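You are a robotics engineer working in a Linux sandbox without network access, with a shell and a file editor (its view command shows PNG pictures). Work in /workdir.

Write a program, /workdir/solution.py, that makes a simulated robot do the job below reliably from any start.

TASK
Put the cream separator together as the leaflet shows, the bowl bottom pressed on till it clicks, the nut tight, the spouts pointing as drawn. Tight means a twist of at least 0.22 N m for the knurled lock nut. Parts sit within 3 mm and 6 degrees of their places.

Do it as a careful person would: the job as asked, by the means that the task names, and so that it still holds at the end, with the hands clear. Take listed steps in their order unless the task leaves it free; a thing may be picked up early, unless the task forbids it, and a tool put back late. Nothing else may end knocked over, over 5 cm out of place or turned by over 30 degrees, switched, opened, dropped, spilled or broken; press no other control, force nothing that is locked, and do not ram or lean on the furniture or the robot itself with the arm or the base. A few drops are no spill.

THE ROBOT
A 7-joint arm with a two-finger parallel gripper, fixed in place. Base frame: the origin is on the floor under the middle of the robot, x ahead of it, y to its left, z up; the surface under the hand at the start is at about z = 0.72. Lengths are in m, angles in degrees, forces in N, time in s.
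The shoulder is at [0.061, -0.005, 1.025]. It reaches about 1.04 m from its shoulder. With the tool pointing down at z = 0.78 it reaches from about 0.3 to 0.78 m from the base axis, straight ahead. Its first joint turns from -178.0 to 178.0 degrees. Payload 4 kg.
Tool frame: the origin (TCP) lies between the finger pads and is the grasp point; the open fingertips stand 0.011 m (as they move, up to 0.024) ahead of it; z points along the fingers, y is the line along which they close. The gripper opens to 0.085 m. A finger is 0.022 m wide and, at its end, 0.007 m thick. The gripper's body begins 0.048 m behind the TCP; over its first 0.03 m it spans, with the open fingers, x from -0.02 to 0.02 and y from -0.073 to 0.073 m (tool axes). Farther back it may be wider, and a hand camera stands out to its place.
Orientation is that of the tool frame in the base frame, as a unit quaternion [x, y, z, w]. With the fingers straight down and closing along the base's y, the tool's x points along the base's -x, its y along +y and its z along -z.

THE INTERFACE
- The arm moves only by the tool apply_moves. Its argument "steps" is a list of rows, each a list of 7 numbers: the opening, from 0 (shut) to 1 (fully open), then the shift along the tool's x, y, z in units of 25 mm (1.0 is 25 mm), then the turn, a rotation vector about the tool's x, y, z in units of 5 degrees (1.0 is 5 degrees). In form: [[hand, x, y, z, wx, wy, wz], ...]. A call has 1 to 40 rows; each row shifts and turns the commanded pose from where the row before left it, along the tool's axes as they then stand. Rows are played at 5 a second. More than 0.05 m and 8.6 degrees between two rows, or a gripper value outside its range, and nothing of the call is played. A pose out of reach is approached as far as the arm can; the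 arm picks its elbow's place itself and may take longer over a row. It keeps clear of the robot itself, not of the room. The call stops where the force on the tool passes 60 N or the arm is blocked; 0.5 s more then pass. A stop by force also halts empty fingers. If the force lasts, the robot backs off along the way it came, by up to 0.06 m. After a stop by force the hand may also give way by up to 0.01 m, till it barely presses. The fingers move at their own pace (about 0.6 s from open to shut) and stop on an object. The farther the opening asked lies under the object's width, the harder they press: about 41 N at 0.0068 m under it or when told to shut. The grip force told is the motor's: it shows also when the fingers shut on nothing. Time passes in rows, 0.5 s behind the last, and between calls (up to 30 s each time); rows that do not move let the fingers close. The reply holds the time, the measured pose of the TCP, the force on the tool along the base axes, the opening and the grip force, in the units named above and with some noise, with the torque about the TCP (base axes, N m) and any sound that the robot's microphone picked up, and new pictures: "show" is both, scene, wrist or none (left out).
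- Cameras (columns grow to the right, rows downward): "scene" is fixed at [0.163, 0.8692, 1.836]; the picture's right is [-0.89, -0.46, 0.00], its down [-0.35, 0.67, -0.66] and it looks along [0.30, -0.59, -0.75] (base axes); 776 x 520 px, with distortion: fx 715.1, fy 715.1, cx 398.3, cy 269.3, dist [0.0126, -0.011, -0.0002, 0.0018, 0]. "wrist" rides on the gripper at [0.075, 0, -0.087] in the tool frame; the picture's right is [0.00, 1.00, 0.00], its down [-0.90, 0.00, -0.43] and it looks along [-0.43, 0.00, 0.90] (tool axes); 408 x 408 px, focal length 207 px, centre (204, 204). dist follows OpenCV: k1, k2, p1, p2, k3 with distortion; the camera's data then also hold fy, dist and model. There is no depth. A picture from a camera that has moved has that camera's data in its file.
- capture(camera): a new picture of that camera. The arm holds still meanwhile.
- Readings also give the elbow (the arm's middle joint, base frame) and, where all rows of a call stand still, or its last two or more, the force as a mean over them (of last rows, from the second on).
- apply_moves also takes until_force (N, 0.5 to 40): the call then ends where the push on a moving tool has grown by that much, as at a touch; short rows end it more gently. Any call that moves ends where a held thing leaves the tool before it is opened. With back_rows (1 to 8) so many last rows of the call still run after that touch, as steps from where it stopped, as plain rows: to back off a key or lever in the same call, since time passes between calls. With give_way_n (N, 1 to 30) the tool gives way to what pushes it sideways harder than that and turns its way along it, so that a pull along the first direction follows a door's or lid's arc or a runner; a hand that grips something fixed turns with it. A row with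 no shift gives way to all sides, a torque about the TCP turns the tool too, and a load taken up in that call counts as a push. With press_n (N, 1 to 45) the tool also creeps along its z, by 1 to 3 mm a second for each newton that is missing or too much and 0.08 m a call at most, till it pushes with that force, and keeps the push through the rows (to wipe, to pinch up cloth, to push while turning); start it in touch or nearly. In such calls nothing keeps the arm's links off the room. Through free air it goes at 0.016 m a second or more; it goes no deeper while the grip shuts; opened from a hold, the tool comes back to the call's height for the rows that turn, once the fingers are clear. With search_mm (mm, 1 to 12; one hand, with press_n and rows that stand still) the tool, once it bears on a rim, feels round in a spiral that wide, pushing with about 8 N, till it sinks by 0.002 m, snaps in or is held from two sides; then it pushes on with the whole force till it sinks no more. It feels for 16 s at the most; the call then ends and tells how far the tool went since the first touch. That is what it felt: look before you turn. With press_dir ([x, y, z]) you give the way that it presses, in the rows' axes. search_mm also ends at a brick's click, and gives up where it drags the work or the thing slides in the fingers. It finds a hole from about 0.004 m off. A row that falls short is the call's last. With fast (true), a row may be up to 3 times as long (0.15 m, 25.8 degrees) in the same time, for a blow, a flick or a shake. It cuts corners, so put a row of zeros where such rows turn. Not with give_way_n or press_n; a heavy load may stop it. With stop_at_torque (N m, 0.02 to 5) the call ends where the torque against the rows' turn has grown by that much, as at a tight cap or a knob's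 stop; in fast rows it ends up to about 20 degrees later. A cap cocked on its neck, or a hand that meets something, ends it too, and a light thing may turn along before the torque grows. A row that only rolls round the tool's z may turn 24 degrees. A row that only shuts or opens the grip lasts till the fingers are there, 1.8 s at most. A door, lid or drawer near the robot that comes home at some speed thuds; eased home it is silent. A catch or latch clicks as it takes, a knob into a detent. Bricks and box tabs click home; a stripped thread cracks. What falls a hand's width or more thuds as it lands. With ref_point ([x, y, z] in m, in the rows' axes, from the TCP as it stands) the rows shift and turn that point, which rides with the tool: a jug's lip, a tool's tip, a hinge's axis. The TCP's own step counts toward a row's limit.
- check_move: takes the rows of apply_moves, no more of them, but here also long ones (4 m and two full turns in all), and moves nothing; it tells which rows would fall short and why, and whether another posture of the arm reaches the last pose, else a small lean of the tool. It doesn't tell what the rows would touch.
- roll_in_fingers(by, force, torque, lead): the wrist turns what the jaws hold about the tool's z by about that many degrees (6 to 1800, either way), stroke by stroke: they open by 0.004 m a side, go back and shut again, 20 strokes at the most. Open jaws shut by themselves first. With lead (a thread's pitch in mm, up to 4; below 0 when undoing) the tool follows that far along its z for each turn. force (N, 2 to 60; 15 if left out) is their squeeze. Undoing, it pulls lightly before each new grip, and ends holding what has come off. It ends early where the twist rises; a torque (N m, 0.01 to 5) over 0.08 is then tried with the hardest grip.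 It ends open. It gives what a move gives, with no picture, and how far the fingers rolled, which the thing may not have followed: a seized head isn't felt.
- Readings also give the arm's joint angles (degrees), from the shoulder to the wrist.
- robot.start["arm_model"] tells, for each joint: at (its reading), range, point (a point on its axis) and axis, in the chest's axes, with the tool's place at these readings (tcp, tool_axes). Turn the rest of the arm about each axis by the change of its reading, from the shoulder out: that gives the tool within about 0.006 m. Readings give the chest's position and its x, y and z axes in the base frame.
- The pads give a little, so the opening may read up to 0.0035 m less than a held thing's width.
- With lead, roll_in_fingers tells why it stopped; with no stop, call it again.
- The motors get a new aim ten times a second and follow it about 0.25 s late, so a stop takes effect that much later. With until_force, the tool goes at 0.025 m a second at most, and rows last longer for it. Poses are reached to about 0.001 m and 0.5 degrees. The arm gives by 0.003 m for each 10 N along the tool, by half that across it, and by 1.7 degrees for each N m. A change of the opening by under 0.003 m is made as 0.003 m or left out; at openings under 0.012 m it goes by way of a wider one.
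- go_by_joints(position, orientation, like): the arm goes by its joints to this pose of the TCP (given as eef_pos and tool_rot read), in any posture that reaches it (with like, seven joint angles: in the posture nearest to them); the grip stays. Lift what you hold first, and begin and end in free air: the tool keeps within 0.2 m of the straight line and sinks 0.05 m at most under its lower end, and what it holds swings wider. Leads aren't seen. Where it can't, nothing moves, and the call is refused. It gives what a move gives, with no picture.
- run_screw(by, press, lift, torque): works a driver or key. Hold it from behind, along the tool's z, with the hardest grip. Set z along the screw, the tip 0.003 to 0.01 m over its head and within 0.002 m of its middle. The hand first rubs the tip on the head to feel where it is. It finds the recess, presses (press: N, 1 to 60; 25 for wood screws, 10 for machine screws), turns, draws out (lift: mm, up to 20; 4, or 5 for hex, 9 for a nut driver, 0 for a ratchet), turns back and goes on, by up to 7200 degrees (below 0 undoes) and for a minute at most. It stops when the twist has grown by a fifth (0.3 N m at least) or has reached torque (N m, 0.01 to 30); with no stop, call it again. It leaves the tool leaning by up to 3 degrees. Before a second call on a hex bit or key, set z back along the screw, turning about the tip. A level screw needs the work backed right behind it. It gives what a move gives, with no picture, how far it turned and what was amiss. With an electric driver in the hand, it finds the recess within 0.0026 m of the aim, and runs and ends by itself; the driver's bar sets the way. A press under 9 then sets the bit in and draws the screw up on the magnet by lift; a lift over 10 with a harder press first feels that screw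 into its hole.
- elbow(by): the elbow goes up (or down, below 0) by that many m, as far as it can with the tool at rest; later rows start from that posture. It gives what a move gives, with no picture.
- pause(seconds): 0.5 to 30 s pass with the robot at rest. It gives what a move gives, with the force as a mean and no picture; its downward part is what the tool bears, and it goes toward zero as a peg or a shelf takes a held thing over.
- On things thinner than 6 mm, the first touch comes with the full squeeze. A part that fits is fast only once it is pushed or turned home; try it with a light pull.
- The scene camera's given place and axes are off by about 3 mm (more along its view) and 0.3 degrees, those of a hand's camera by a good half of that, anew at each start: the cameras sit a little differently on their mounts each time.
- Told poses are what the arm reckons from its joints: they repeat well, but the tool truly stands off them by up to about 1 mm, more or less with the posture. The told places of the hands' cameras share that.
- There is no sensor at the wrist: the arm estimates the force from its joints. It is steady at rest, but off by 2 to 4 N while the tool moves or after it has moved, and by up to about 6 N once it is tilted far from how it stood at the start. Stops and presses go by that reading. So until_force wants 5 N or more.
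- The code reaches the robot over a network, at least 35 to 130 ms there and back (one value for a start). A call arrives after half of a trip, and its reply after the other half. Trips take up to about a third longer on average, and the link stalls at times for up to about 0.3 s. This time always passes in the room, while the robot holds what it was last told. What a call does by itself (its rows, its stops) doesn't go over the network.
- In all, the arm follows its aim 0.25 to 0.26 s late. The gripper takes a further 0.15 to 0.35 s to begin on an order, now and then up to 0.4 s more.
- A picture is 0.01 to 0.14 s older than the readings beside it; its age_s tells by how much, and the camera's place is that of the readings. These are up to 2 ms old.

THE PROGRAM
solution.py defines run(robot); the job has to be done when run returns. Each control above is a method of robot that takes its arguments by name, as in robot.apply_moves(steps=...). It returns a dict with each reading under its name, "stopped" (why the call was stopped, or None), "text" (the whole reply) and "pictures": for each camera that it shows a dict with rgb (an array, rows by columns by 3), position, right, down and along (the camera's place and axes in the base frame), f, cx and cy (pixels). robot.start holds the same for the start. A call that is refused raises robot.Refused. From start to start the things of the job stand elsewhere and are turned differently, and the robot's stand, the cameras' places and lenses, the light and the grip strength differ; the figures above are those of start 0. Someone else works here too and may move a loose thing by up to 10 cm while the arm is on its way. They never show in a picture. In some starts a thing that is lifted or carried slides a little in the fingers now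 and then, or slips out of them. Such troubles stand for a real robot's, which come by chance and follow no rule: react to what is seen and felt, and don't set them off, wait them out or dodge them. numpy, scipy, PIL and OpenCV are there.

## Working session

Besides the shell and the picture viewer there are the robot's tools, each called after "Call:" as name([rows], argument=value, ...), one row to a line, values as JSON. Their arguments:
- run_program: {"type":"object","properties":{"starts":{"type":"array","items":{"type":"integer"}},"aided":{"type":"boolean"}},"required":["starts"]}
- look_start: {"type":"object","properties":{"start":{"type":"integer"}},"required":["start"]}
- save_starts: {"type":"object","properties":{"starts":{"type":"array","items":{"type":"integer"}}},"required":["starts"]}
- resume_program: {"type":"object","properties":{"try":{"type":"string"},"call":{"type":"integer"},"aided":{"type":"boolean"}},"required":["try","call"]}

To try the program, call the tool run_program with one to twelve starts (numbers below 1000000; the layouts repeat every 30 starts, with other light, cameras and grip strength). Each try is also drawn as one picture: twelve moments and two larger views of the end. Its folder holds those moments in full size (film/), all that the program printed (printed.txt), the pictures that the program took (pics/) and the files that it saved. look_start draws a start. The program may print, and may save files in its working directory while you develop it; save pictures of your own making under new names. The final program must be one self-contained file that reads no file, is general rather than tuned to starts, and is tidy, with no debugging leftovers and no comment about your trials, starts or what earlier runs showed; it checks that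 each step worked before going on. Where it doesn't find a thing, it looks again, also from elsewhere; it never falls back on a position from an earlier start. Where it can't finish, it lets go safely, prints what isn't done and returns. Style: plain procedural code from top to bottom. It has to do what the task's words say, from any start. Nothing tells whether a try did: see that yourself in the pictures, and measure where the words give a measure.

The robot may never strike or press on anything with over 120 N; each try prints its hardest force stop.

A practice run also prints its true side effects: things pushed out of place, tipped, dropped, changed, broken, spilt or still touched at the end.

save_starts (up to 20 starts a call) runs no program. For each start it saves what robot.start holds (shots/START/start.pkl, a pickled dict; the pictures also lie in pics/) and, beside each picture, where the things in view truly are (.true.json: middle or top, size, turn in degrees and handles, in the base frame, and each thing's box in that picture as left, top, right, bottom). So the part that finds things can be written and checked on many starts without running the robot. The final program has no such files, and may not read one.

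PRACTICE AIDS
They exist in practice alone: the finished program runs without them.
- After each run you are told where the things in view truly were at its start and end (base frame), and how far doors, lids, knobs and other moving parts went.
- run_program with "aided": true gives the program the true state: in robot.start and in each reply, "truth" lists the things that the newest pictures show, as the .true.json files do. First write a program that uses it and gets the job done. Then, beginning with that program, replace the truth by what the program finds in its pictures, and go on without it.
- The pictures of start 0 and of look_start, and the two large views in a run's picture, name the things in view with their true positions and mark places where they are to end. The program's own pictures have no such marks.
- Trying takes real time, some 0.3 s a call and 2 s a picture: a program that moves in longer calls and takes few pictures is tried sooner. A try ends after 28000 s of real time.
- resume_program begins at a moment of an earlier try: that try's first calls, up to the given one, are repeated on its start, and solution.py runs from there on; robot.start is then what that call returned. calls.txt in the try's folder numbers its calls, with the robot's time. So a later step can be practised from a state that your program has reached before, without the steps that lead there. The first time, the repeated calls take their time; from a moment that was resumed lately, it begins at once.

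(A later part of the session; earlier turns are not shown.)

Call:
run_program(starts=[71,72,74,75,76,77,78,79,86,89])

```text
start 71: the program ran to its end; ended at 995 s after 515 calls; force stops 0; side effects: none; picture: runs/039_start71/film.png
truly, at the start (base frame, m): separator base middle [0.63, 0.065, 0.77], turned -90.0 degrees; rubber ring middle [0.482, 0.335, 0.737], turned -90.0 degrees; cone disc middle [0.482, 0.416, 0.743], turned -90.0 degrees; cone disc middle [0.562, 0.253, 0.743], turned -90.0 degrees; cone disc middle [0.563, 0.334, 0.743], turned -90.0 degrees; cone disc middle [0.563, 0.415, 0.743], turned -90.0 degrees; cone disc middle [0.644, 0.253, 0.743], turned -90.0 degrees; cone disc middle [0.645, 0.334, 0.743], turned -90.0 degrees; top disc middle [0.73, 0.382, 0.738], turned -81.0 degrees; bowl hood middle [0.467, 0.109, 0.743], turned 35.0 degrees; skim milk spout middle [0.523, -0.118, 0.765], turned -89.0 degrees; cream spout middle [0.471, -0.326, 0.741], turned -176.0 degrees; float chamber middle [0.696, -0.114, 0.744], turned -89.0 degrees; float middle [0.437, 0.527, 0.734], turned 162.0 degrees; milk tank middle [0.762, -0.33, 0.766], turned 88.0 degrees; tap pin middle [0.523, 0.487, 0.776], turned -90.0 degrees
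truly, at the end (base frame, m): separator base middle [0.63, 0.065, 0.77], turned -90.0 degrees; skim milk spout middle [0.63, 0.097, 0.836], turned 180.0 degrees; cream spout middle [0.597, 0.065, 0.882], turned -91.0 degrees; float chamber middle [0.631, 0.065, 0.907], turned -82.0 degrees; milk tank middle [0.631, 0.065, 0.959], turned 127.0 degrees; tap pin middle [0.631, 0.065, 0.974], turned -128.0 degrees
rubber ring: the held thing left the tool; the commanded pose is now the measured one
The separator is put together.

start 72: the program ran to its end; ended at 1201 s after 617 calls; force stops 1, the hardest at 70 N; side effects: none; picture: runs/039_start72/film.png
truly, at the start (base frame, m): separator base middle [0.68, 0.015, 0.77], turned -90.0 degrees; rubber ring middle [0.528, 0.278, 0.737], turned -90.0 degrees; cone disc middle [0.528, 0.359, 0.743], turned -90.0 degrees; cone disc middle [0.609, 0.197, 0.743], turned -90.0 degrees; cone disc middle [0.609, 0.278, 0.743], turned -90.0 degrees; cone disc middle [0.609, 0.359, 0.743], turned -90.0 degrees; cone disc middle [0.691, 0.197, 0.743], turned -90.0 degrees; cone disc middle [0.691, 0.278, 0.743], turned -90.0 degrees; top disc middle [0.599, 0.51, 0.731], turned 38.0 degrees; bowl hood middle [0.516, -0.035, 0.743], turned 33.0 degrees; skim milk spout middle [0.582, -0.186, 0.765], turned -93.0 degrees; cream spout middle [0.5, -0.381, 0.741], turned 9.0 degrees; float chamber middle [0.755, -0.194, 0.744], turned -93.0 degrees; float middle [0.782, 0.421, 0.735], turned 81.0 degrees; milk tank middle [0.725, -0.425, 0.768], turned -113.0 degrees; tap pin middle [0.568, 0.43, 0.776], turned -90.0 degrees
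truly, at the end (base frame, m): separator base middle [0.684, 0.023, 0.77], turned -90.0 degrees; rubber ring middle [0.684, 0.022, 0.818], turned -166.0 degrees; cone disc middle [0.528, 0.359, 0.743], turned -90.0 degrees; cone disc middle [0.609, 0.197, 0.743], turned -90.0 degrees; cone disc middle [0.609, 0.278, 0.743], turned -90.0 degrees; cone disc middle [0.609, 0.359, 0.743], turned -90.0 degrees; cone disc middle [0.691, 0.197, 0.743], turned -90.0 degrees; cone disc middle [0.691, 0.278, 0.743], turned -90.0 degrees; top disc middle [0.599, 0.51, 0.731], turned 38.0 degrees; bowl hood middle [0.516, -0.035, 0.743], turned 33.0 degrees; skim milk spout middle [0.582, -0.186, 0.765], turned -93.0 degrees; cream spout middle [0.5, -0.381, 0.741], turned 9.0 degrees; float chamber middle [0.755, -0.194, 0.744], turned -93.0 degrees; float middle [0.782, 0.421, 0.735], turned 81.0 degrees; milk tank middle [0.725, -0.425, 0.768], turned -113.0 degrees; tap pin middle [0.568, 0.43, 0.776], turned -90.0 degrees
rubber ring: it is not in the hand
rubber ring: stopped in row 1: the force on the tool passed its limit at 70 N (the readings are from after the stop); the commanded pose is now the measured one
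rubber ring: the fingers met something
rubber ring: the fingers met something
rubber ring: it does not sit right
rubber ring: it does not sit right
rubber ring: it does not sit right
rubber ring: it does not sit right
rubber ring: it does not sit right
rubber ring: it does not sit right
rubber ring: it does not sit right
rubber ring: it does not sit right
rubber ring: it does not sit right
rubber ring: it does not sit right
rubber ring: it does not sit right
rubber ring: it does not sit right
rubber ring: it does not sit right
rubber ring: it does not sit right
rubber ring: it does not sit right
rubber ring: it does not sit right
Not done: rubber ring, cone disc, cone disc, cone disc, cone disc, cone disc, cone disc, top disc, bowl hood, lock nut, skim milk spout, cream spout, float chamber, float, milk tank, tap pin (it does not sit right).

start 74: the program ran to its end; ended at 1260 s after 613 calls; force stops 0; side effects: none; picture: runs/039_start74/film.png
truly, at the start (base frame, m): separator base middle [0.68, 0.015, 0.77], turned -90.0 degrees; rubber ring middle [0.528, 0.278, 0.737], turned -90.0 degrees; cone disc middle [0.528, 0.359, 0.743], turned -90.0 degrees; cone disc middle [0.609, 0.197, 0.743], turned -90.0 degrees; cone disc middle [0.609, 0.278, 0.743], turned -90.0 degrees; cone disc middle [0.609, 0.359, 0.743], turned -90.0 degrees; cone disc middle [0.691, 0.197, 0.743], turned -90.0 degrees; cone disc middle [0.691, 0.278, 0.743], turned -90.0 degrees; top disc middle [0.541, 0.081, 0.731], turned -141.0 degrees; bowl hood middle [0.845, -0.056, 0.743], turned -174.0 degrees; skim milk spout middle [0.508, -0.109, 0.76], turned -161.0 degrees; cream spout middle [0.533, -0.46, 0.739], turned -19.0 degrees; float chamber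 middle [0.754, -0.183, 0.744], turned -90.0 degrees; float middle [0.785, 0.453, 0.735], turned -112.0 degrees; milk tank middle [0.731, -0.371, 0.768], turned 105.0 degrees; tap pin middle [0.568, 0.43, 0.776], turned -90.0 degrees
truly, at the end (base frame, m): separator base middle [0.68, 0.015, 0.77], turned -90.0 degrees; rubber ring middle [0.68, 0.016, 0.818], turned -165.0 degrees; cone disc middle [0.539, 0.098, 0.725], turned -37.0 degrees; cone disc middle [0.679, 0.015, 0.829], turned -101.0 degrees; cone disc middle [0.68, 0.014, 0.839], turned -150.0 degrees; cone disc middle [0.68, 0.015, 0.832], turned -123.0 degrees; cone disc middle [0.68, 0.014, 0.836], turned -75.0 degrees; top disc middle [0.68, 0.014, 0.848], turned -143.0 degrees; bowl hood middle [0.845, -0.056, 0.743], turned -174.0 degrees; skim milk spout middle [0.508, -0.109, 0.76], turned -161.0 degrees; cream spout middle [0.533, -0.46, 0.739], turned -19.0 degrees; float chamber middle [0.581, -0.286, 0.744], turned -109.0 degrees; float middle [0.785, 0.453, 0.735], turned -112.0 degrees; milk tank middle [0.728, -0.185, 0.768], turned 151.0 degrees; tap pin middle [0.568, 0.43, 0.776], turned -90.0 degrees; bowl bottom middle [0.68, 0.015, 0.842], turned -60.0 degrees
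bowl bottom: stopped in row 3: the held thing left the tool; the commanded pose is now the measured one
cone disc: the held thing left the tool; the commanded pose is now the measured one
cone disc: it did not come along
cone disc: it did not come along
top disc: it is not where it was
top disc: there is no way to grip it
top disc: there is no way to grip it
top disc: there is no way to grip it
top disc: there is no way to grip it
top disc: there is no way to grip it
top disc: there is no way to grip it
top disc: there is no way to grip it
top disc: there is no way to grip it
top disc: there is no way to grip it
top disc: there is no way to grip it
top disc: there is no way to grip it
top disc: there is no way to grip it
top disc: there is no way to grip it
top disc: there is no way to grip it
top disc: there is no way to grip it
top disc: there is no way to grip it
top disc: there is no way to grip it
top disc: there is no way to grip it
top disc: there is no way to grip it
Not done: top disc, bowl hood, lock nut, skim milk spout, cream spout, float chamber, float, milk tank, tap pin (there is no way to grip it).

start 75: the program ran to its end; ended at 1022 s after 525 calls; force stops 0; side effects: none; picture: runs/039_start75/film.png
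truly, at the start (base frame, m): separator base middle [0.58, -0.035, 0.77], turned -90.0 degrees; rubber ring middle [0.421, 0.228, 0.737], turned -88.0 degrees; cone disc middle [0.419, 0.309, 0.743], turned -88.0 degrees; cone disc middle [0.505, 0.15, 0.743], turned -88.0 degrees; cone disc middle [0.502, 0.231, 0.743], turned -88.0 degrees; cone disc middle [0.5, 0.312, 0.743], turned -88.0 degrees; cone disc middle [0.587, 0.153, 0.743], turned -88.0 degrees; cone disc middle [0.584, 0.234, 0.743], turned -88.0 degrees; top disc middle [0.643, 0.428, 0.736], turned -24.0 degrees; bowl hood middle [0.425, 0.101, 0.75], turned -119.0 degrees; skim milk spout middle [0.499, -0.206, 0.765], turned -97.0 degrees; cream spout middle [0.451, -0.354, 0.741], turned 173.0 degrees; float chamber middle [0.671, -0.226, 0.744], turned -97.0 degrees; float middle [0.555, 0.409, 0.735], turned -113.0 degrees; milk tank middle [0.643, -0.484, 0.767], turned 38.0 degrees; tap pin middle [0.456, 0.382, 0.776], turned -88.0 degrees
truly, at the end (base frame, m): separator base middle [0.58, -0.035, 0.77], turned -90.0 degrees; skim milk spout middle [0.579, -0.002, 0.836], turned -179.0 degrees; cream spout middle [0.547, -0.035, 0.882], turned -91.0 degrees; float chamber middle [0.581, -0.036, 0.907], turned -84.0 degrees; milk tank middle [0.581, -0.037, 0.959], turned 107.0 degrees; tap pin middle [0.58, -0.036, 0.974], turned -136.0 degrees
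top disc: the fingers missed it
The separator is put together.

start 76: the program ran to its end; ended at 992 s after 494 calls; force stops 0; side effects: none; picture: runs/039_start76/film.png
truly, at the start (base frame, m): separator base middle [0.43, 0.215, 0.77], turned -90.0 degrees; rubber ring middle [0.278, 0.478, 0.737], turned -90.0 degrees; cone disc middle [0.278, 0.559, 0.743], turned -90.0 degrees; cone disc middle [0.359, 0.397, 0.743], turned -90.0 degrees; cone disc middle [0.359, 0.478, 0.743], turned -90.0 degrees; cone disc middle [0.359, 0.559, 0.743], turned -90.0 degrees; cone disc middle [0.441, 0.397, 0.743], turned -90.0 degrees; cone disc middle [0.441, 0.478, 0.743], turned -90.0 degrees; top disc middle [0.55, 0.556, 0.738], turned -148.0 degrees; bowl hood middle [0.608, 0.203, 0.743], turned -24.0 degrees; skim milk spout middle [0.34, 0.038, 0.765], turned -90.0 degrees; cream spout middle [0.293, -0.17, 0.741], turned -96.0 degrees; float chamber middle [0.637, 0.049, 0.737], turned 111.0 degrees; float middle [0.513, 0.731, 0.728], turned -31.0 degrees; milk tank middle [0.539, -0.2, 0.767], turned -117.0 degrees; tap pin middle [0.318, 0.63, 0.776], turned -90.0 degrees
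truly, at the end (base frame, m): separator base middle [0.43, 0.215, 0.77], turned -90.0 degrees; skim milk spout middle [0.43, 0.248, 0.836], turned -180.0 degrees; cream spout middle [0.397, 0.215, 0.882], turned -90.0 degrees; float chamber middle [0.43, 0.215, 0.907], turned 142.0 degrees; milk tank middle [0.43, 0.215, 0.959], turned -67.0 degrees; tap pin middle [0.43, 0.215, 0.974], turned -134.0 degrees; grey draining board middle [0.409, -0.054, 0.723], turned -90.0 degrees
rubber ring: it did not come along
The separator is put together.

start 77: the program ran to its end; ended at 1196 s after 580 calls; force stops 0; side effects: none; picture: runs/039_start77/film.png
truly, at the start (base frame, m): separator base middle [0.63, -0.035, 0.77], turned -90.0 degrees; rubber ring middle [0.477, 0.231, 0.737], turned -91.0 degrees; cone disc middle [0.477, 0.312, 0.743], turned -91.0 degrees; cone disc middle [0.557, 0.149, 0.743], turned -91.0 degrees; cone disc middle [0.558, 0.23, 0.743], turned -91.0 degrees; cone disc middle [0.558, 0.311, 0.743], turned -91.0 degrees; cone disc middle [0.639, 0.149, 0.743], turned -91.0 degrees; cone disc middle [0.64, 0.23, 0.743], turned -91.0 degrees; top disc middle [0.534, 0.454, 0.731], turned -136.0 degrees; bowl hood middle [0.458, -0.067, 0.743], turned -48.0 degrees; skim milk spout middle [0.548, -0.23, 0.765], turned -94.0 degrees; cream spout middle [0.47, -0.447, 0.741], turned -15.0 degrees; float chamber middle [0.91, -0.155, 0.737], turned 13.0 degrees; float middle [0.743, 0.376, 0.735], turned 37.0 degrees; milk tank middle [0.671, -0.504, 0.767], turned -9.0 degrees; tap pin middle [0.518, 0.383, 0.776], turned -91.0 degrees
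truly, at the end (base frame, m): separator base middle [0.63, -0.035, 0.77], turned -90.0 degrees; skim milk spout middle [0.629, -0.001, 0.836], turned -179.0 degrees; cream spout middle [0.598, -0.036, 0.882], turned -89.0 degrees; float chamber middle [0.631, -0.036, 0.907], turned 30.0 degrees; milk tank middle [0.632, -0.036, 0.959], turned 61.0 degrees; tap pin middle [0.631, -0.036, 0.974], turned -141.0 degrees
bowl bottom: the held thing left the tool; the commanded pose is now the measured one
cream spout: the held thing left the tool; the commanded pose is now the measured one
cream spout: the fingers met something
float: it is not where it was
The separator is put together.

start 78: the program ran to its end; ended at 1051 s after 517 calls; force stops 0; side effects: none; picture: runs/039_start78/film.png
truly, at the start (base frame, m): separator base middle [0.58, 0.015, 0.77], turned -90.0 degrees; rubber ring middle [0.428, 0.278, 0.737], turned -90.0 degrees; cone disc middle [0.428, 0.359, 0.743], turned -90.0 degrees; cone disc middle [0.509, 0.197, 0.743], turned -90.0 degrees; cone disc middle [0.509, 0.278, 0.743], turned -90.0 degrees; cone disc middle [0.509, 0.359, 0.743], turned -90.0 degrees; cone disc middle [0.591, 0.197, 0.743], turned -90.0 degrees; cone disc middle [0.591, 0.278, 0.743], turned -90.0 degrees; top disc middle [0.674, 0.323, 0.738], turned -48.0 degrees; bowl hood middle [0.444, 0.082, 0.743], turned -120.0 degrees; skim milk spout middle [0.412, -0.079, 0.758], turned -9.0 degrees; cream spout middle [0.451, -0.453, 0.739], turned 11.0 degrees; float chamber middle [0.679, -0.192, 0.744], turned -95.0 degrees; float middle [0.677, 0.441, 0.735], turned 94.0 degrees; milk tank middle [0.67, -0.43, 0.768], turned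 42.0 degrees; tap pin middle [0.468, 0.43, 0.776], turned -90.0 degrees
truly, at the end (base frame, m): separator base middle [0.58, 0.015, 0.77], turned -90.0 degrees; skim milk spout middle [0.579, 0.049, 0.836], turned -179.0 degrees; cream spout middle [0.547, 0.015, 0.882], turned -92.0 degrees; float chamber middle [0.58, 0.015, 0.907], turned -78.0 degrees; milk tank middle [0.58, 0.016, 0.959], turned 58.0 degrees; tap pin middle [0.58, 0.015, 0.974], turned -130.0 degrees
cone disc: the held thing left the tool; the commanded pose is now the measured one
The separator is put together.

start 79: the program ran to its end; ended at 938 s after 484 calls; force stops 0; side effects: none; picture: runs/039_start79/film.png
truly, at the start (base frame, m): separator base middle [0.53, 0.115, 0.77], turned -90.0 degrees; rubber ring middle [0.378, 0.378, 0.737], turned -90.0 degrees; cone disc middle [0.378, 0.459, 0.743], turned -90.0 degrees; cone disc middle [0.459, 0.297, 0.743], turned -90.0 degrees; cone disc middle [0.459, 0.378, 0.743], turned -90.0 degrees; cone disc middle [0.459, 0.459, 0.743], turned -90.0 degrees; cone disc middle [0.541, 0.297, 0.743], turned -90.0 degrees; cone disc middle [0.541, 0.378, 0.743], turned -90.0 degrees; top disc middle [0.605, 0.575, 0.735], turned 66.0 degrees; bowl hood middle [0.622, 0.297, 0.75], turned -90.0 degrees; skim milk spout middle [0.415, -0.077, 0.765], turned -92.0 degrees; cream spout middle [0.364, -0.255, 0.741], turned -139.0 degrees; float chamber middle [0.794, -0.035, 0.737], turned -145.0 degrees; float middle [0.443, 0.63, 0.728], turned 157.0 degrees; milk tank middle [0.631, -0.265, 0.768], turned -18.0 degrees; tap pin middle [0.418, 0.53, 0.776], turned -90.0 degrees
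truly, at the end (base frame, m): separator base middle [0.53, 0.115, 0.77], turned -90.0 degrees; skim milk spout middle [0.53, 0.148, 0.836], turned -179.0 degrees; cream spout middle [0.497, 0.116, 0.882], turned -91.0 degrees; float chamber middle [0.53, 0.115, 0.907], turned -101.0 degrees; milk tank middle [0.53, 0.115, 0.959], turned 27.0 degrees; tap pin middle [0.53, 0.115, 0.974], turned -136.0 degrees
The separator is put together.

start 86: the program ran to its end; ended at 1132 s after 569 calls; force stops 0; side effects: none; picture: runs/039_start86/film.png
truly, at the start (base frame, m): separator base middle [0.63, 0.015, 0.77], turned -90.0 degrees; rubber ring middle [0.478, 0.278, 0.737], turned -90.0 degrees; cone disc middle [0.478, 0.359, 0.743], turned -90.0 degrees; cone disc middle [0.559, 0.197, 0.743], turned -90.0 degrees; cone disc middle [0.559, 0.278, 0.743], turned -90.0 degrees; cone disc middle [0.559, 0.359, 0.743], turned -90.0 degrees; cone disc middle [0.641, 0.197, 0.743], turned -90.0 degrees; cone disc middle [0.641, 0.278, 0.743], turned -90.0 degrees; top disc middle [0.626, 0.449, 0.738], turned -36.0 degrees; bowl hood middle [0.868, 0.035, 0.743], turned 9.0 degrees; skim milk spout middle [0.532, -0.202, 0.765], turned -89.0 degrees; cream spout middle [0.484, -0.41, 0.741], turned -160.0 degrees; float chamber middle [0.706, -0.2, 0.744], turned -89.0 degrees; float middle [0.596, 0.536, 0.728], turned -107.0 degrees; milk tank middle [0.716, -0.376, 0.768], turned 115.0 degrees; tap pin middle [0.518, 0.43, 0.776], turned -90.0 degrees
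truly, at the end (base frame, m): separator base middle [0.631, 0.015, 0.77], turned -90.0 degrees; skim milk spout middle [0.629, 0.049, 0.836], turned -179.0 degrees; cream spout middle [0.597, 0.015, 0.882], turned -90.0 degrees; float chamber middle [0.63, 0.015, 0.907], turned -72.0 degrees; milk tank middle [0.63, 0.014, 0.959], turned 107.0 degrees; tap pin middle [0.63, 0.015, 0.974], turned -136.0 degrees
bowl hood: it was set down to be taken anew
skim milk spout: it is not where it was
The separator is put together.

start 89: the program ran to its end; ended at 991 s after 518 calls; force stops 0; side effects: none; picture: runs/039_start89/film.png
truly, at the start (base frame, m): separator base middle [0.53, 0.115, 0.77], turned -90.0 degrees; rubber ring middle [0.385, 0.366, 0.737], turned -85.0 degrees; cone disc middle [0.378, 0.446, 0.743], turned -85.0 degrees; cone disc middle [0.472, 0.292, 0.743], turned -85.0 degrees; cone disc middle [0.466, 0.372, 0.743], turned -85.0 degrees; cone disc middle [0.459, 0.453, 0.743], turned -85.0 degrees; cone disc middle [0.554, 0.298, 0.743], turned -85.0 degrees; cone disc middle [0.547, 0.379, 0.743], turned -85.0 degrees; top disc middle [0.354, 0.518, 0.738], turned -13.0 degrees; bowl hood middle [0.635, 0.305, 0.75], turned -85.0 degrees; skim milk spout middle [0.359, 0.1, 0.758], turned -169.0 degrees; cream spout middle [0.363, -0.285, 0.741], turned -5.0 degrees; float chamber middle [0.621, -0.09, 0.744], turned -89.0 degrees; float middle [0.555, 0.527, 0.735], turned -116.0 degrees; milk tank middle [0.617, -0.359, 0.766], turned 124.0 degrees; tap pin middle [0.412, 0.52, 0.776], turned -85.0 degrees
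truly, at the end (base frame, m): separator base middle [0.53, 0.115, 0.77], turned -90.0 degrees; skim milk spout middle [0.529, 0.148, 0.836], turned -177.0 degrees; cream spout middle [0.497, 0.115, 0.882], turned -90.0 degrees; float chamber middle [0.53, 0.116, 0.907], turned -75.0 degrees; milk tank middle [0.53, 0.116, 0.959], turned -180.0 degrees; tap pin middle [0.53, 0.116, 0.974], turned -131.0 degrees
skim milk spout: the fingers met something
The separator is put together.
```

```bash
cd /workdir/runs; ls 039_start72 039_start72/pics | head -30; wc 039_start72/calls.txt; sed -n 40,130p 039_start72/calls.txt | cut -c1-200
```

```text
039_start72:
calls.txt
film
film.png
pics
printed.txt
solution.py

039_start72/pics:
000_scene.json
000_scene.png
000_wrist.json
000_wrist.png
003_wrist.json
003_wrist.png
006_wrist.json
006_wrist.png
008_wrist.json
008_wrist.png
011_wrist.json
011_wrist.png
013_wrist.json
013_wrist.png
016_wrist.json
016_wrist.png
018_wrist.json
018_wrist.png
021_wrist.json
021_wrist.png
023_wrist.json
  617  2468 14948 039_start72/calls.txt
40 98.1 s apply_moves
41 99.3 s apply_moves
42 100.3 s apply_moves
43 101.1 s apply_moves
44 102.9 s apply_moves
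45 106.3 s go_by_joints
46 107.5 s go_by_joints
47 108.3 s apply_moves
48 109.8 s apply_moves
49 110.6 s apply_moves
50 111.5 s apply_moves
51 112.7 s apply_moves
52 114.1 s apply_moves
53 115.9 s apply_moves
54 117.1 s apply_moves
55 117.9 s apply_moves
56 119.5 s go_by_joints
57 123.2 s go_by_joints
58 124.0 s apply_moves
59 125.0 s apply_moves
60 126.4 s apply_moves
61 127.7 s apply_moves
62 129.4 s apply_moves
63 132.9 s go_by_joints
64 133.7 s apply_moves
65 135.9 s go_by_joints
66 136.7 s apply_moves
67 139.3 s go_by_joints
68 140.1 s apply_moves
69 142.6 s go_by_joints
70 143.4 s apply_moves
71 153.7 s apply_moves
72 154.9 s go_by_joints
73 156.8 s go_by_joints
74 157.8 s go_by_joints
75 158.6 s apply_moves
76 160.9 s apply_moves
77 161.9 s apply_moves
78 163.0 s apply_moves
79 164.8 s apply_moves
80 167.9 s go_by_joints
81 168.7 s apply_moves
82 171.0 s go_by_joints
83 171.8 s apply_moves
84 174.3 s go_by_joints
85 175.1 s apply_moves
86 177.6 s go_by_joints
87 178.4 s apply_moves
88 189.7 s apply_moves
89 190.8 s go_by_joints
90 193.3 s go_by_joints
91 194.3 s go_by_joints
92 195.1 s apply_moves
93 196.6 s apply_moves
94 197.4 s apply_moves
95 198.3 s apply_moves
96 200.7 s apply_moves
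97 201.7 s apply_moves
98 203.0 s apply_moves
99 204.8 s apply_moves
100 208.1 s go_by_joints
101 208.9 s apply_moves
102 211.1 s go_by_joints
103 211.9 s apply_moves
104 214.4 s go_by_joints
105 215.2 s apply_moves
106 217.8 s go_by_joints
107 218.6 s apply_moves
108 231.2 s apply_moves
109 232.3 s go_by_joints
110 235.8 s go_by_joints
111 236.8 s go_by_joints
112 237.6 s apply_moves
113 239.3 s apply_moves
114 240.1 s apply_moves
115 240.9 s apply_moves
116 241.7 s apply_moves
117 242.7 s apply_moves
118 243.5 s apply_moves
119 244.7 s apply_moves
120 246.7 s apply_moves
121 250.2 s go_by_joints
122 251.0 s apply_moves
123 253.3 s go_by_joints
124 254.1 s apply_moves
125 256.6 s go_by_joints
126 257.4 s apply_moves
127 260.0 s go_by_joints
128 260.8 s apply_moves
129 272.5 s apply_moves
130 273.9 s apply_moves
```

View /workdir/runs/039_start72/film.png

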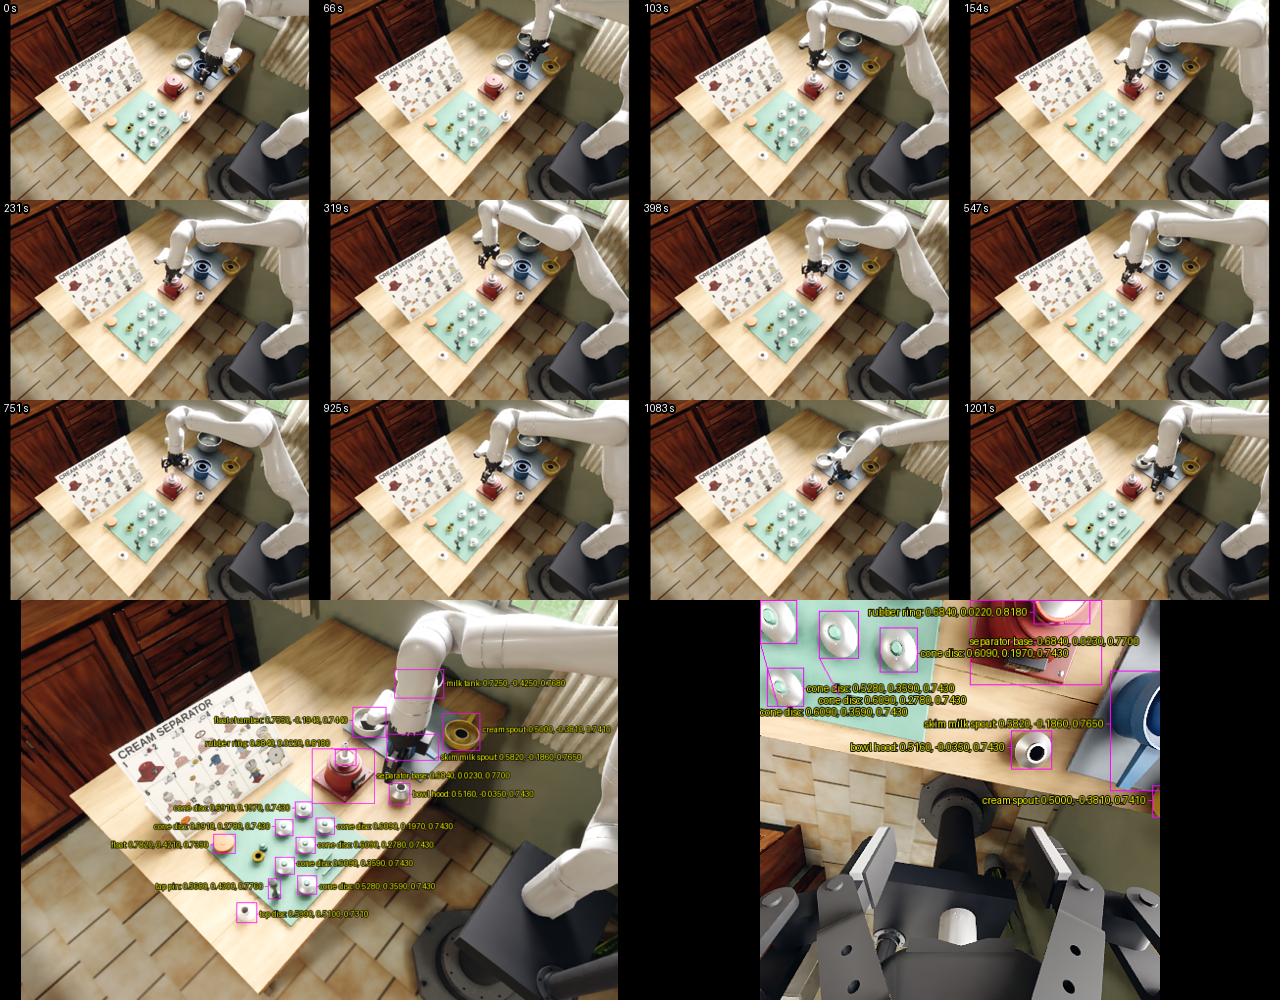

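```bash
cd /workdir/dev; ls ../runs/039_start72/pics | grep png | tr '\n' ' ' | sed 's/_wrist.png//g' | cut -c1-400; cat pv.py; python3 pv.py 039 72 1 4 47 49 55 58 60 64 66 75 81 83 92 94 101 103 112 114
```

```text
000_scene.png 000 003 006 008 011 013 016 018 021 023 027 029 037 041 043 054 059 062 069 073 080 082 084 087 093 100 103 105 107 113 115 123 125 128 130 136 139 147 149 152 154 169 171 173 176 178 182 184 187 189 203 206 208 210 212 216 218 221 223 237 239 241 244 246 250 252 254 256 271 273 275 277 279 284 286 288 290 304 306 308 310 312 317 319 321 323 337 339 341 343 345 350 352 354 356 370 37
"""pv.py RUN START scale cols n1 n2 ... [crop=x0,y0,x1,y1]: montage of the wrist pictures of these calls"""
from rd import *
a=[x for x in sys.argv[1:] if '=' not in x];o=dict(x.split('=') for x in sys.argv[1:] if '=' in x)
d,L=rlog(int(a[0]),a[1]);W,R=views_of(d,L)
ns=[int(x) for x in a[4:]] or [e[1] for e in L if e[0]=="call" and e[4].get("pictures") and e[2]!="start"]
ims=[np.uint8(255*W[n]['rgb'][:,:,::-1]**0.8) for n in ns]
mont(ims,'m1.png',int(a[3]),float(a[2]),[int(x) for x in o['crop'].split(',')] if 'crop' in o else None,ns)Traceback (most recent call last):
  File "/workdir/dev/pv.py", line 4, in <module>
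    d,L=rlog(int(a[0]),a[1]);W,R=views_of(d,L)
        ~~~~^^^^^^^^^^^^^^^^
  File "/workdir/dev/rd.py", line 6, in rlog
    d=f'/workdir/runs/{run:03d}_start{s}';return d,pickle.load(open(d+'/log.pkl','rb'))
                                                               ~~~~^^^^^^^^^^^^^^^^^^^
FileNotFoundError: [Errno 2] No such file or directory: '/workdir/runs/039_start72/log.pkl'
```

```bash
cd /workdir/dev; cat > pw.py <<'P'
"""pw.py RUN START scale cols n1 n2 ... [crop=]: montage of the wrist pictures from pics/ (no log needed)"""
import sys,cv2,numpy as np
a=[x for x in sys.argv[1:] if '=' not in x];o=dict(x.split('=') for x in sys.argv[1:] if '=' in x)
d=f'/workdir/runs/{int(a[0]):03d}_start{a[1]}/pics'
ims=[]
for n in a[4:]:
    im=cv2.imread(f'{d}/{int(n):03d}_wrist.png')
    if 'crop' in o:
        x0,y0,x1,y1=map(int,o['crop'].split(','));im=im[y0:y1,x0:x1]
    im=cv2.resize(im,None,fx=float(a[2]),fy=float(a[2]),interpolation=cv2.INTER_CUBIC)
    cv2.putText(im,n,(4,16),0,0.6,(0,255,255),2);ims.append(im)
c=int(a[3])
while len(ims)%c: ims.append(0*ims[0])
cv2.imwrite('m1.png',np.vstack([np.hstack(ims[i:i+c]) for i in range(0,len(ims),c)]))
P
python3 pw.py 39 72 1.1 4 41 43 54 59 62 69 73 80 82 84 87 93 100 103 105 107 crop=60,40,350,330; cat hook.py
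```

```text
# ---- development logging ----
import pickle as _pk, time as _tm
_L=[];_N=[0];_T={}
def _f(f): return f"({f[0,3]*1000:.1f},{f[1,3]*1000:.1f},{f[2,3]*1000:.1f})l{lean(f):.1f}h{heading(f):.0f}"
def _say(*a): _L.append(('say',' '.join(str(x) for x in a)))
def _slim(r): return {k:({c:{a:b for a,b in p.items() if a!='rgb'} for c,p in v.items()} if k=='pictures' and v else v) for k,v in r.items()}
_call=call
def call(control,**a):
    r=_call(control,**a);_N[0]+=1
    _L.append(('call',_N[0],control,a,_slim(r)))
    return r
_mv=make_view
def make_view(*a,**k): return dict(_mv(*a,**k),n=_N[0])
_fit=fit
def fit(name,guess,views,*a,**k):
    r=_fit(name,guess,views,*a,**k)
    if not _T.get('quiet'): _L.append(('fit',name,guess,[v.get('n') for v in views],a,k,r[0],r[1],STATE['mount']))
    return r
def _wrap(n,quiet=False,res=lambda r:r,always=False):
    f=globals()[n]
    def g(*a,**k):
        q=_T.get('quiet');_T['quiet']=quiet or q
        nm=a[0]['name'] if a and isinstance(a[0],dict) and 'name' in a[0] else a[0] if a and isinstance(a[0],str) else ''
        if not quiet: _L.append(('enter',n,nm,_N[0],_pk.dumps({x:y for x,y in STATE.items() if x not in('robot','reading','survey','search')})))
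        t=_tm.process_time();r=f(*a,**k);_T['quiet']=q
        if not q or always: _say(n,nm,'->',res(r),f'cpu {_tm.process_time()-t:.1f}')
        if n in('mount','survey'): _pk.dump(_L,open('log.pkl','wb'))
        return r
    globals()[n]=g
for _n in 'survey grasp lift put set_down check tighten align centre find_again find_tower sits_at make_room take_off mount'.split(): _wrap(_n)
_wrap('calibrate',True);_wrap('find_parts',True,lambda r:[None if f is None else _f(f) for f in r]);_wrap('find_leaflet',True,_f)
_wrap('plan_grip',True,lambda r:None if r[0] is None else f"w{r[0]['width']} d{r[0]['depth']} "+_f(r[1]@DOWN))
_wrap('plan_setting_down',True,lambda r:r and (round(float(r[0]),1),_f(r[1])))
_wrap('turned_to_mark',True,lambda r:(_f(r[0]),round(heading(r[0]),1),round(r[1],2)))
_wrap('candidates',True,lambda r:[(round(float(m),2),_f(f)) for m,f in sorted(r,key=lambda c:-c[0])[:3]])
_sa=step_aside
def step_aside():
    a=tool();r=_sa()
    if apart(a,tool())>0.005: _say('aside ->',_f(a@DOWN),_f(tool()@DOWN),r);print('stepped aside')
    return r
_run=run
def run(robot):
    _L.append(('call',0,'start',{},_slim(robot.start)))
    try: _run(robot)
    finally: _pk.dump(_L,open('log.pkl','wb'))
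```

View /workdir/dev/m1.png

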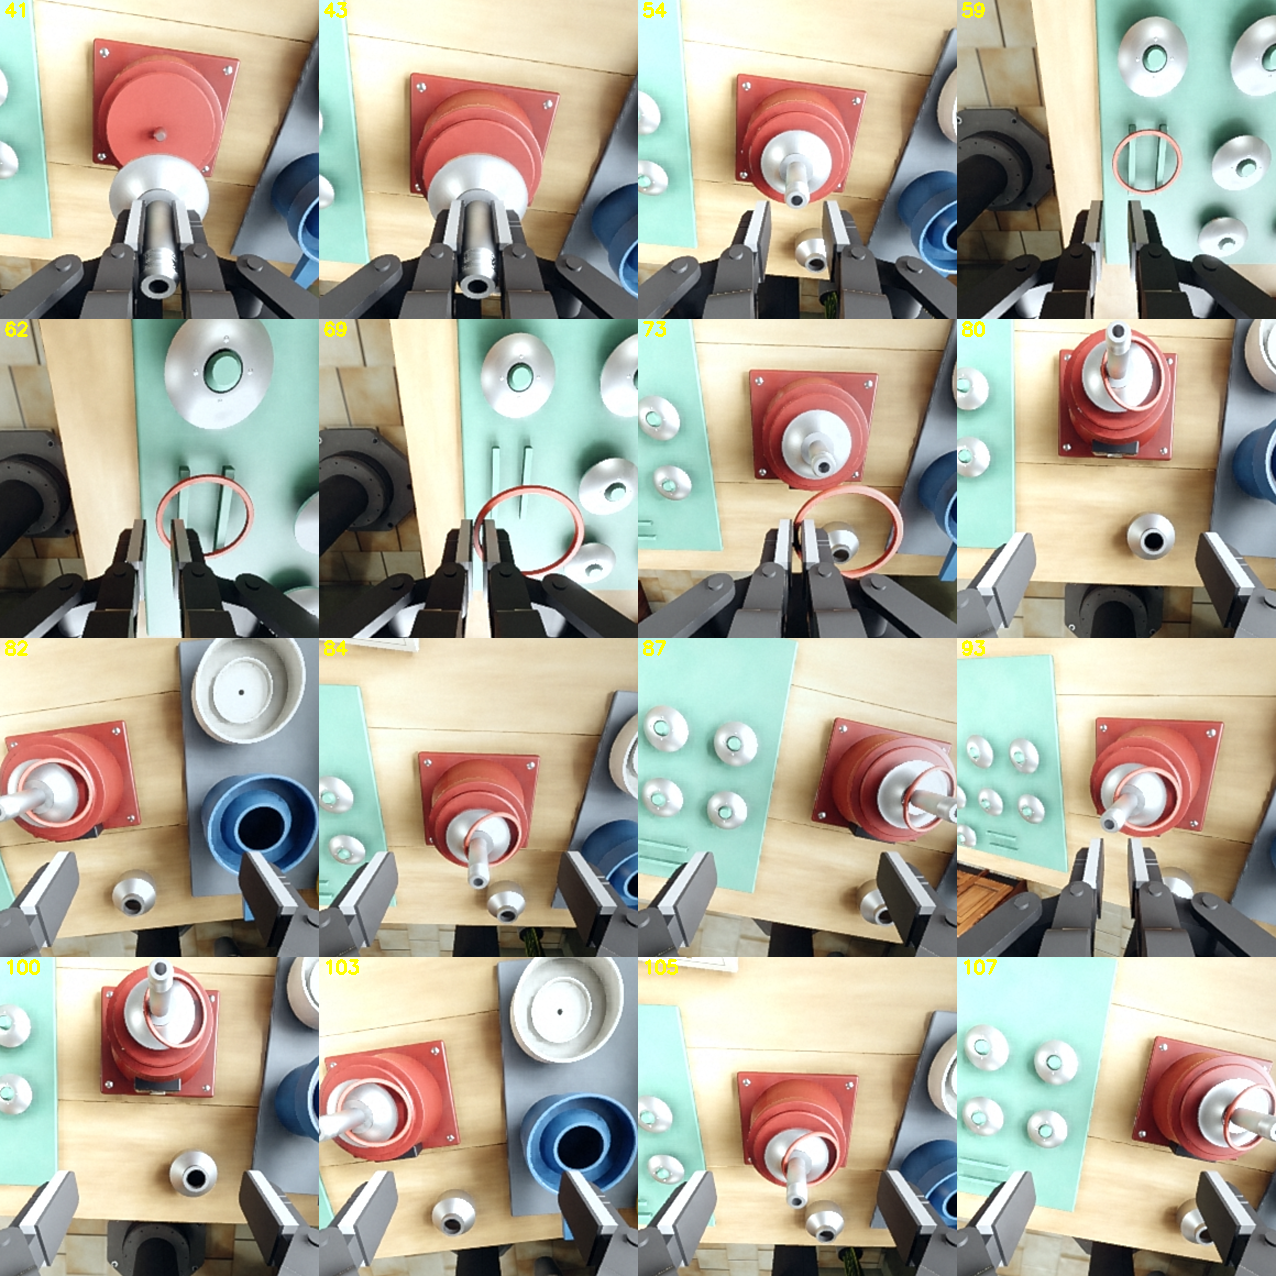

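```bash
cd /workdir/dev; ls ../runs/039_start74/pics | grep png | tr '\n' ' ' | sed 's/_wrist.png//g' | cut -c1-700; tail -3 ../runs/039_start72/calls.txt; ls ../runs/039_start72/pics | tail -1; grep -n "" ../runs/039_start72/calls.txt | sed -n 1,12p
```

```text
000_scene.png 000 003 006 008 011 013 016 018 021 023 027 030 042 045 048 050 054 057 064 066 069 079 084 086 093 097 099 119 125 127 133 137 139 147 151 153 160 163 165 173 178 180 186 190 192 199 204 206 212 216 218 227 230 232 234 236 238 241 247 250 252 260 264 266 273 280 282 284 287 289 291 293 295 298 300 302 304 307 309 320 322 324 326 329 331 333 335 338 340 351 353 355 357 360 362 364 366 369 371 378 382 384 391 396 400 402 405 407 409 411 413 415 417 419 422 424 427 429 431 433 437 439 445 455 457 459 461 465 468 474 483 485 487 489 492 494 496 498 500 502 504 506 509 511 513 515 518 520 522 524 527 530 532 534 537 539 541 543 546 548 550 553 556 558 560 562 565 567 569 571 575 57
615 1198.5 s apply_moves
616 1199.7 s apply_moves
617 1201.4 s go_by_joints
668_wrist.png
1:1 7.9 s go_by_joints
2:2 8.7 s apply_moves
3:3 13.5 s go_by_joints
4:4 14.3 s apply_moves
5:5 16.8 s go_by_joints
6:6 17.6 s apply_moves
7:7 19.4 s go_by_joints
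8:8 20.2 s apply_moves
9:9 22.6 s go_by_joints
10:10 23.4 s apply_moves
11:11 25.2 s go_by_joints
12:12 26.0 s apply_moves
```

View /workdir/runs/039_start74/film.png

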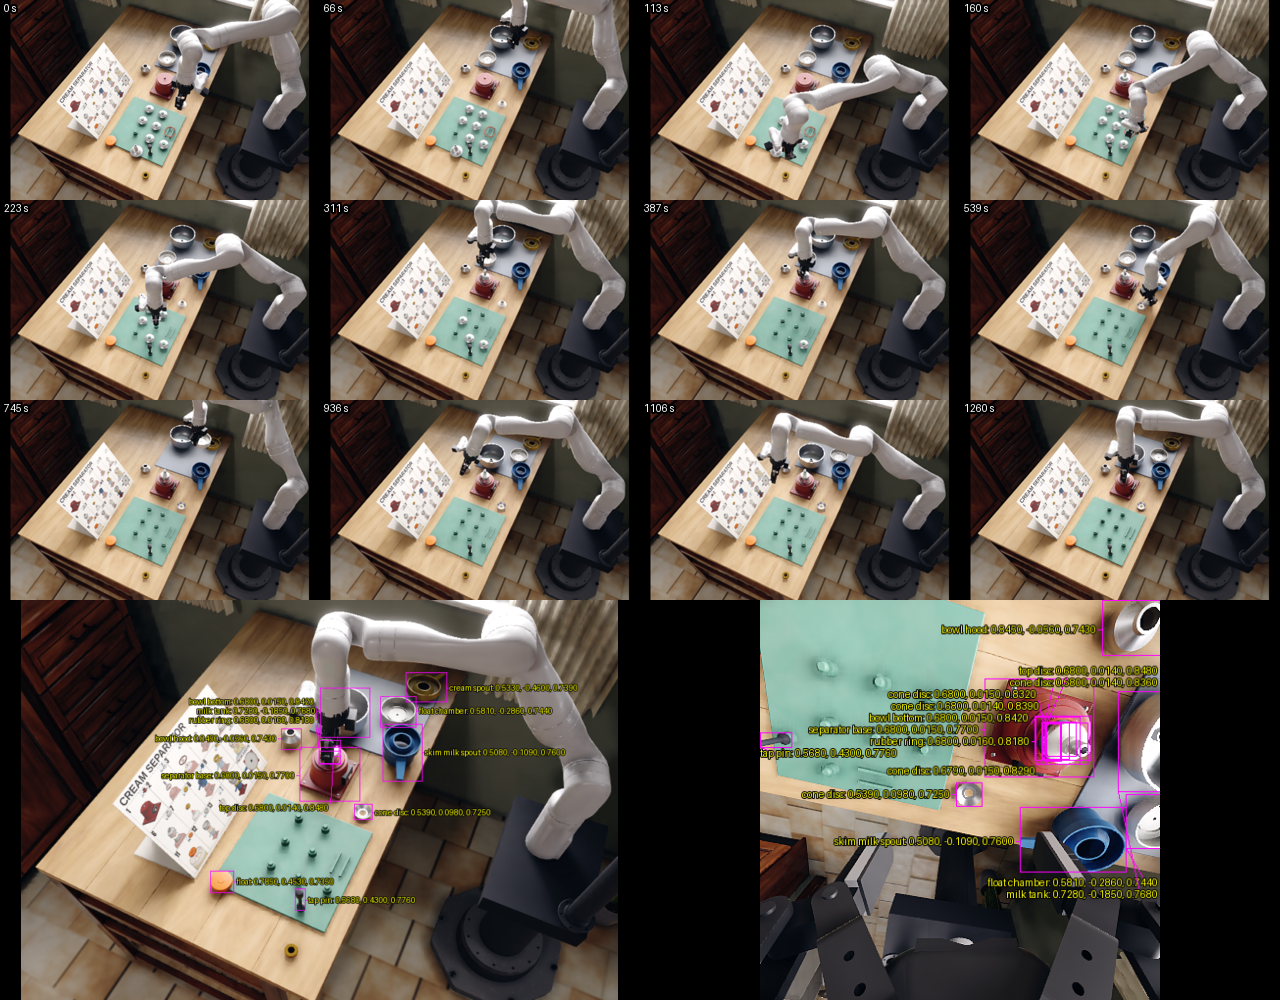

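```bash
cd /workdir/dev; python3 pw.py 39 74 0.78 5 247 250 252 260 264 266 273 280 282 284 287 289 291 293 295 298 300 302 304 307 crop=40,20,368,330
```

```text
(no output)
```

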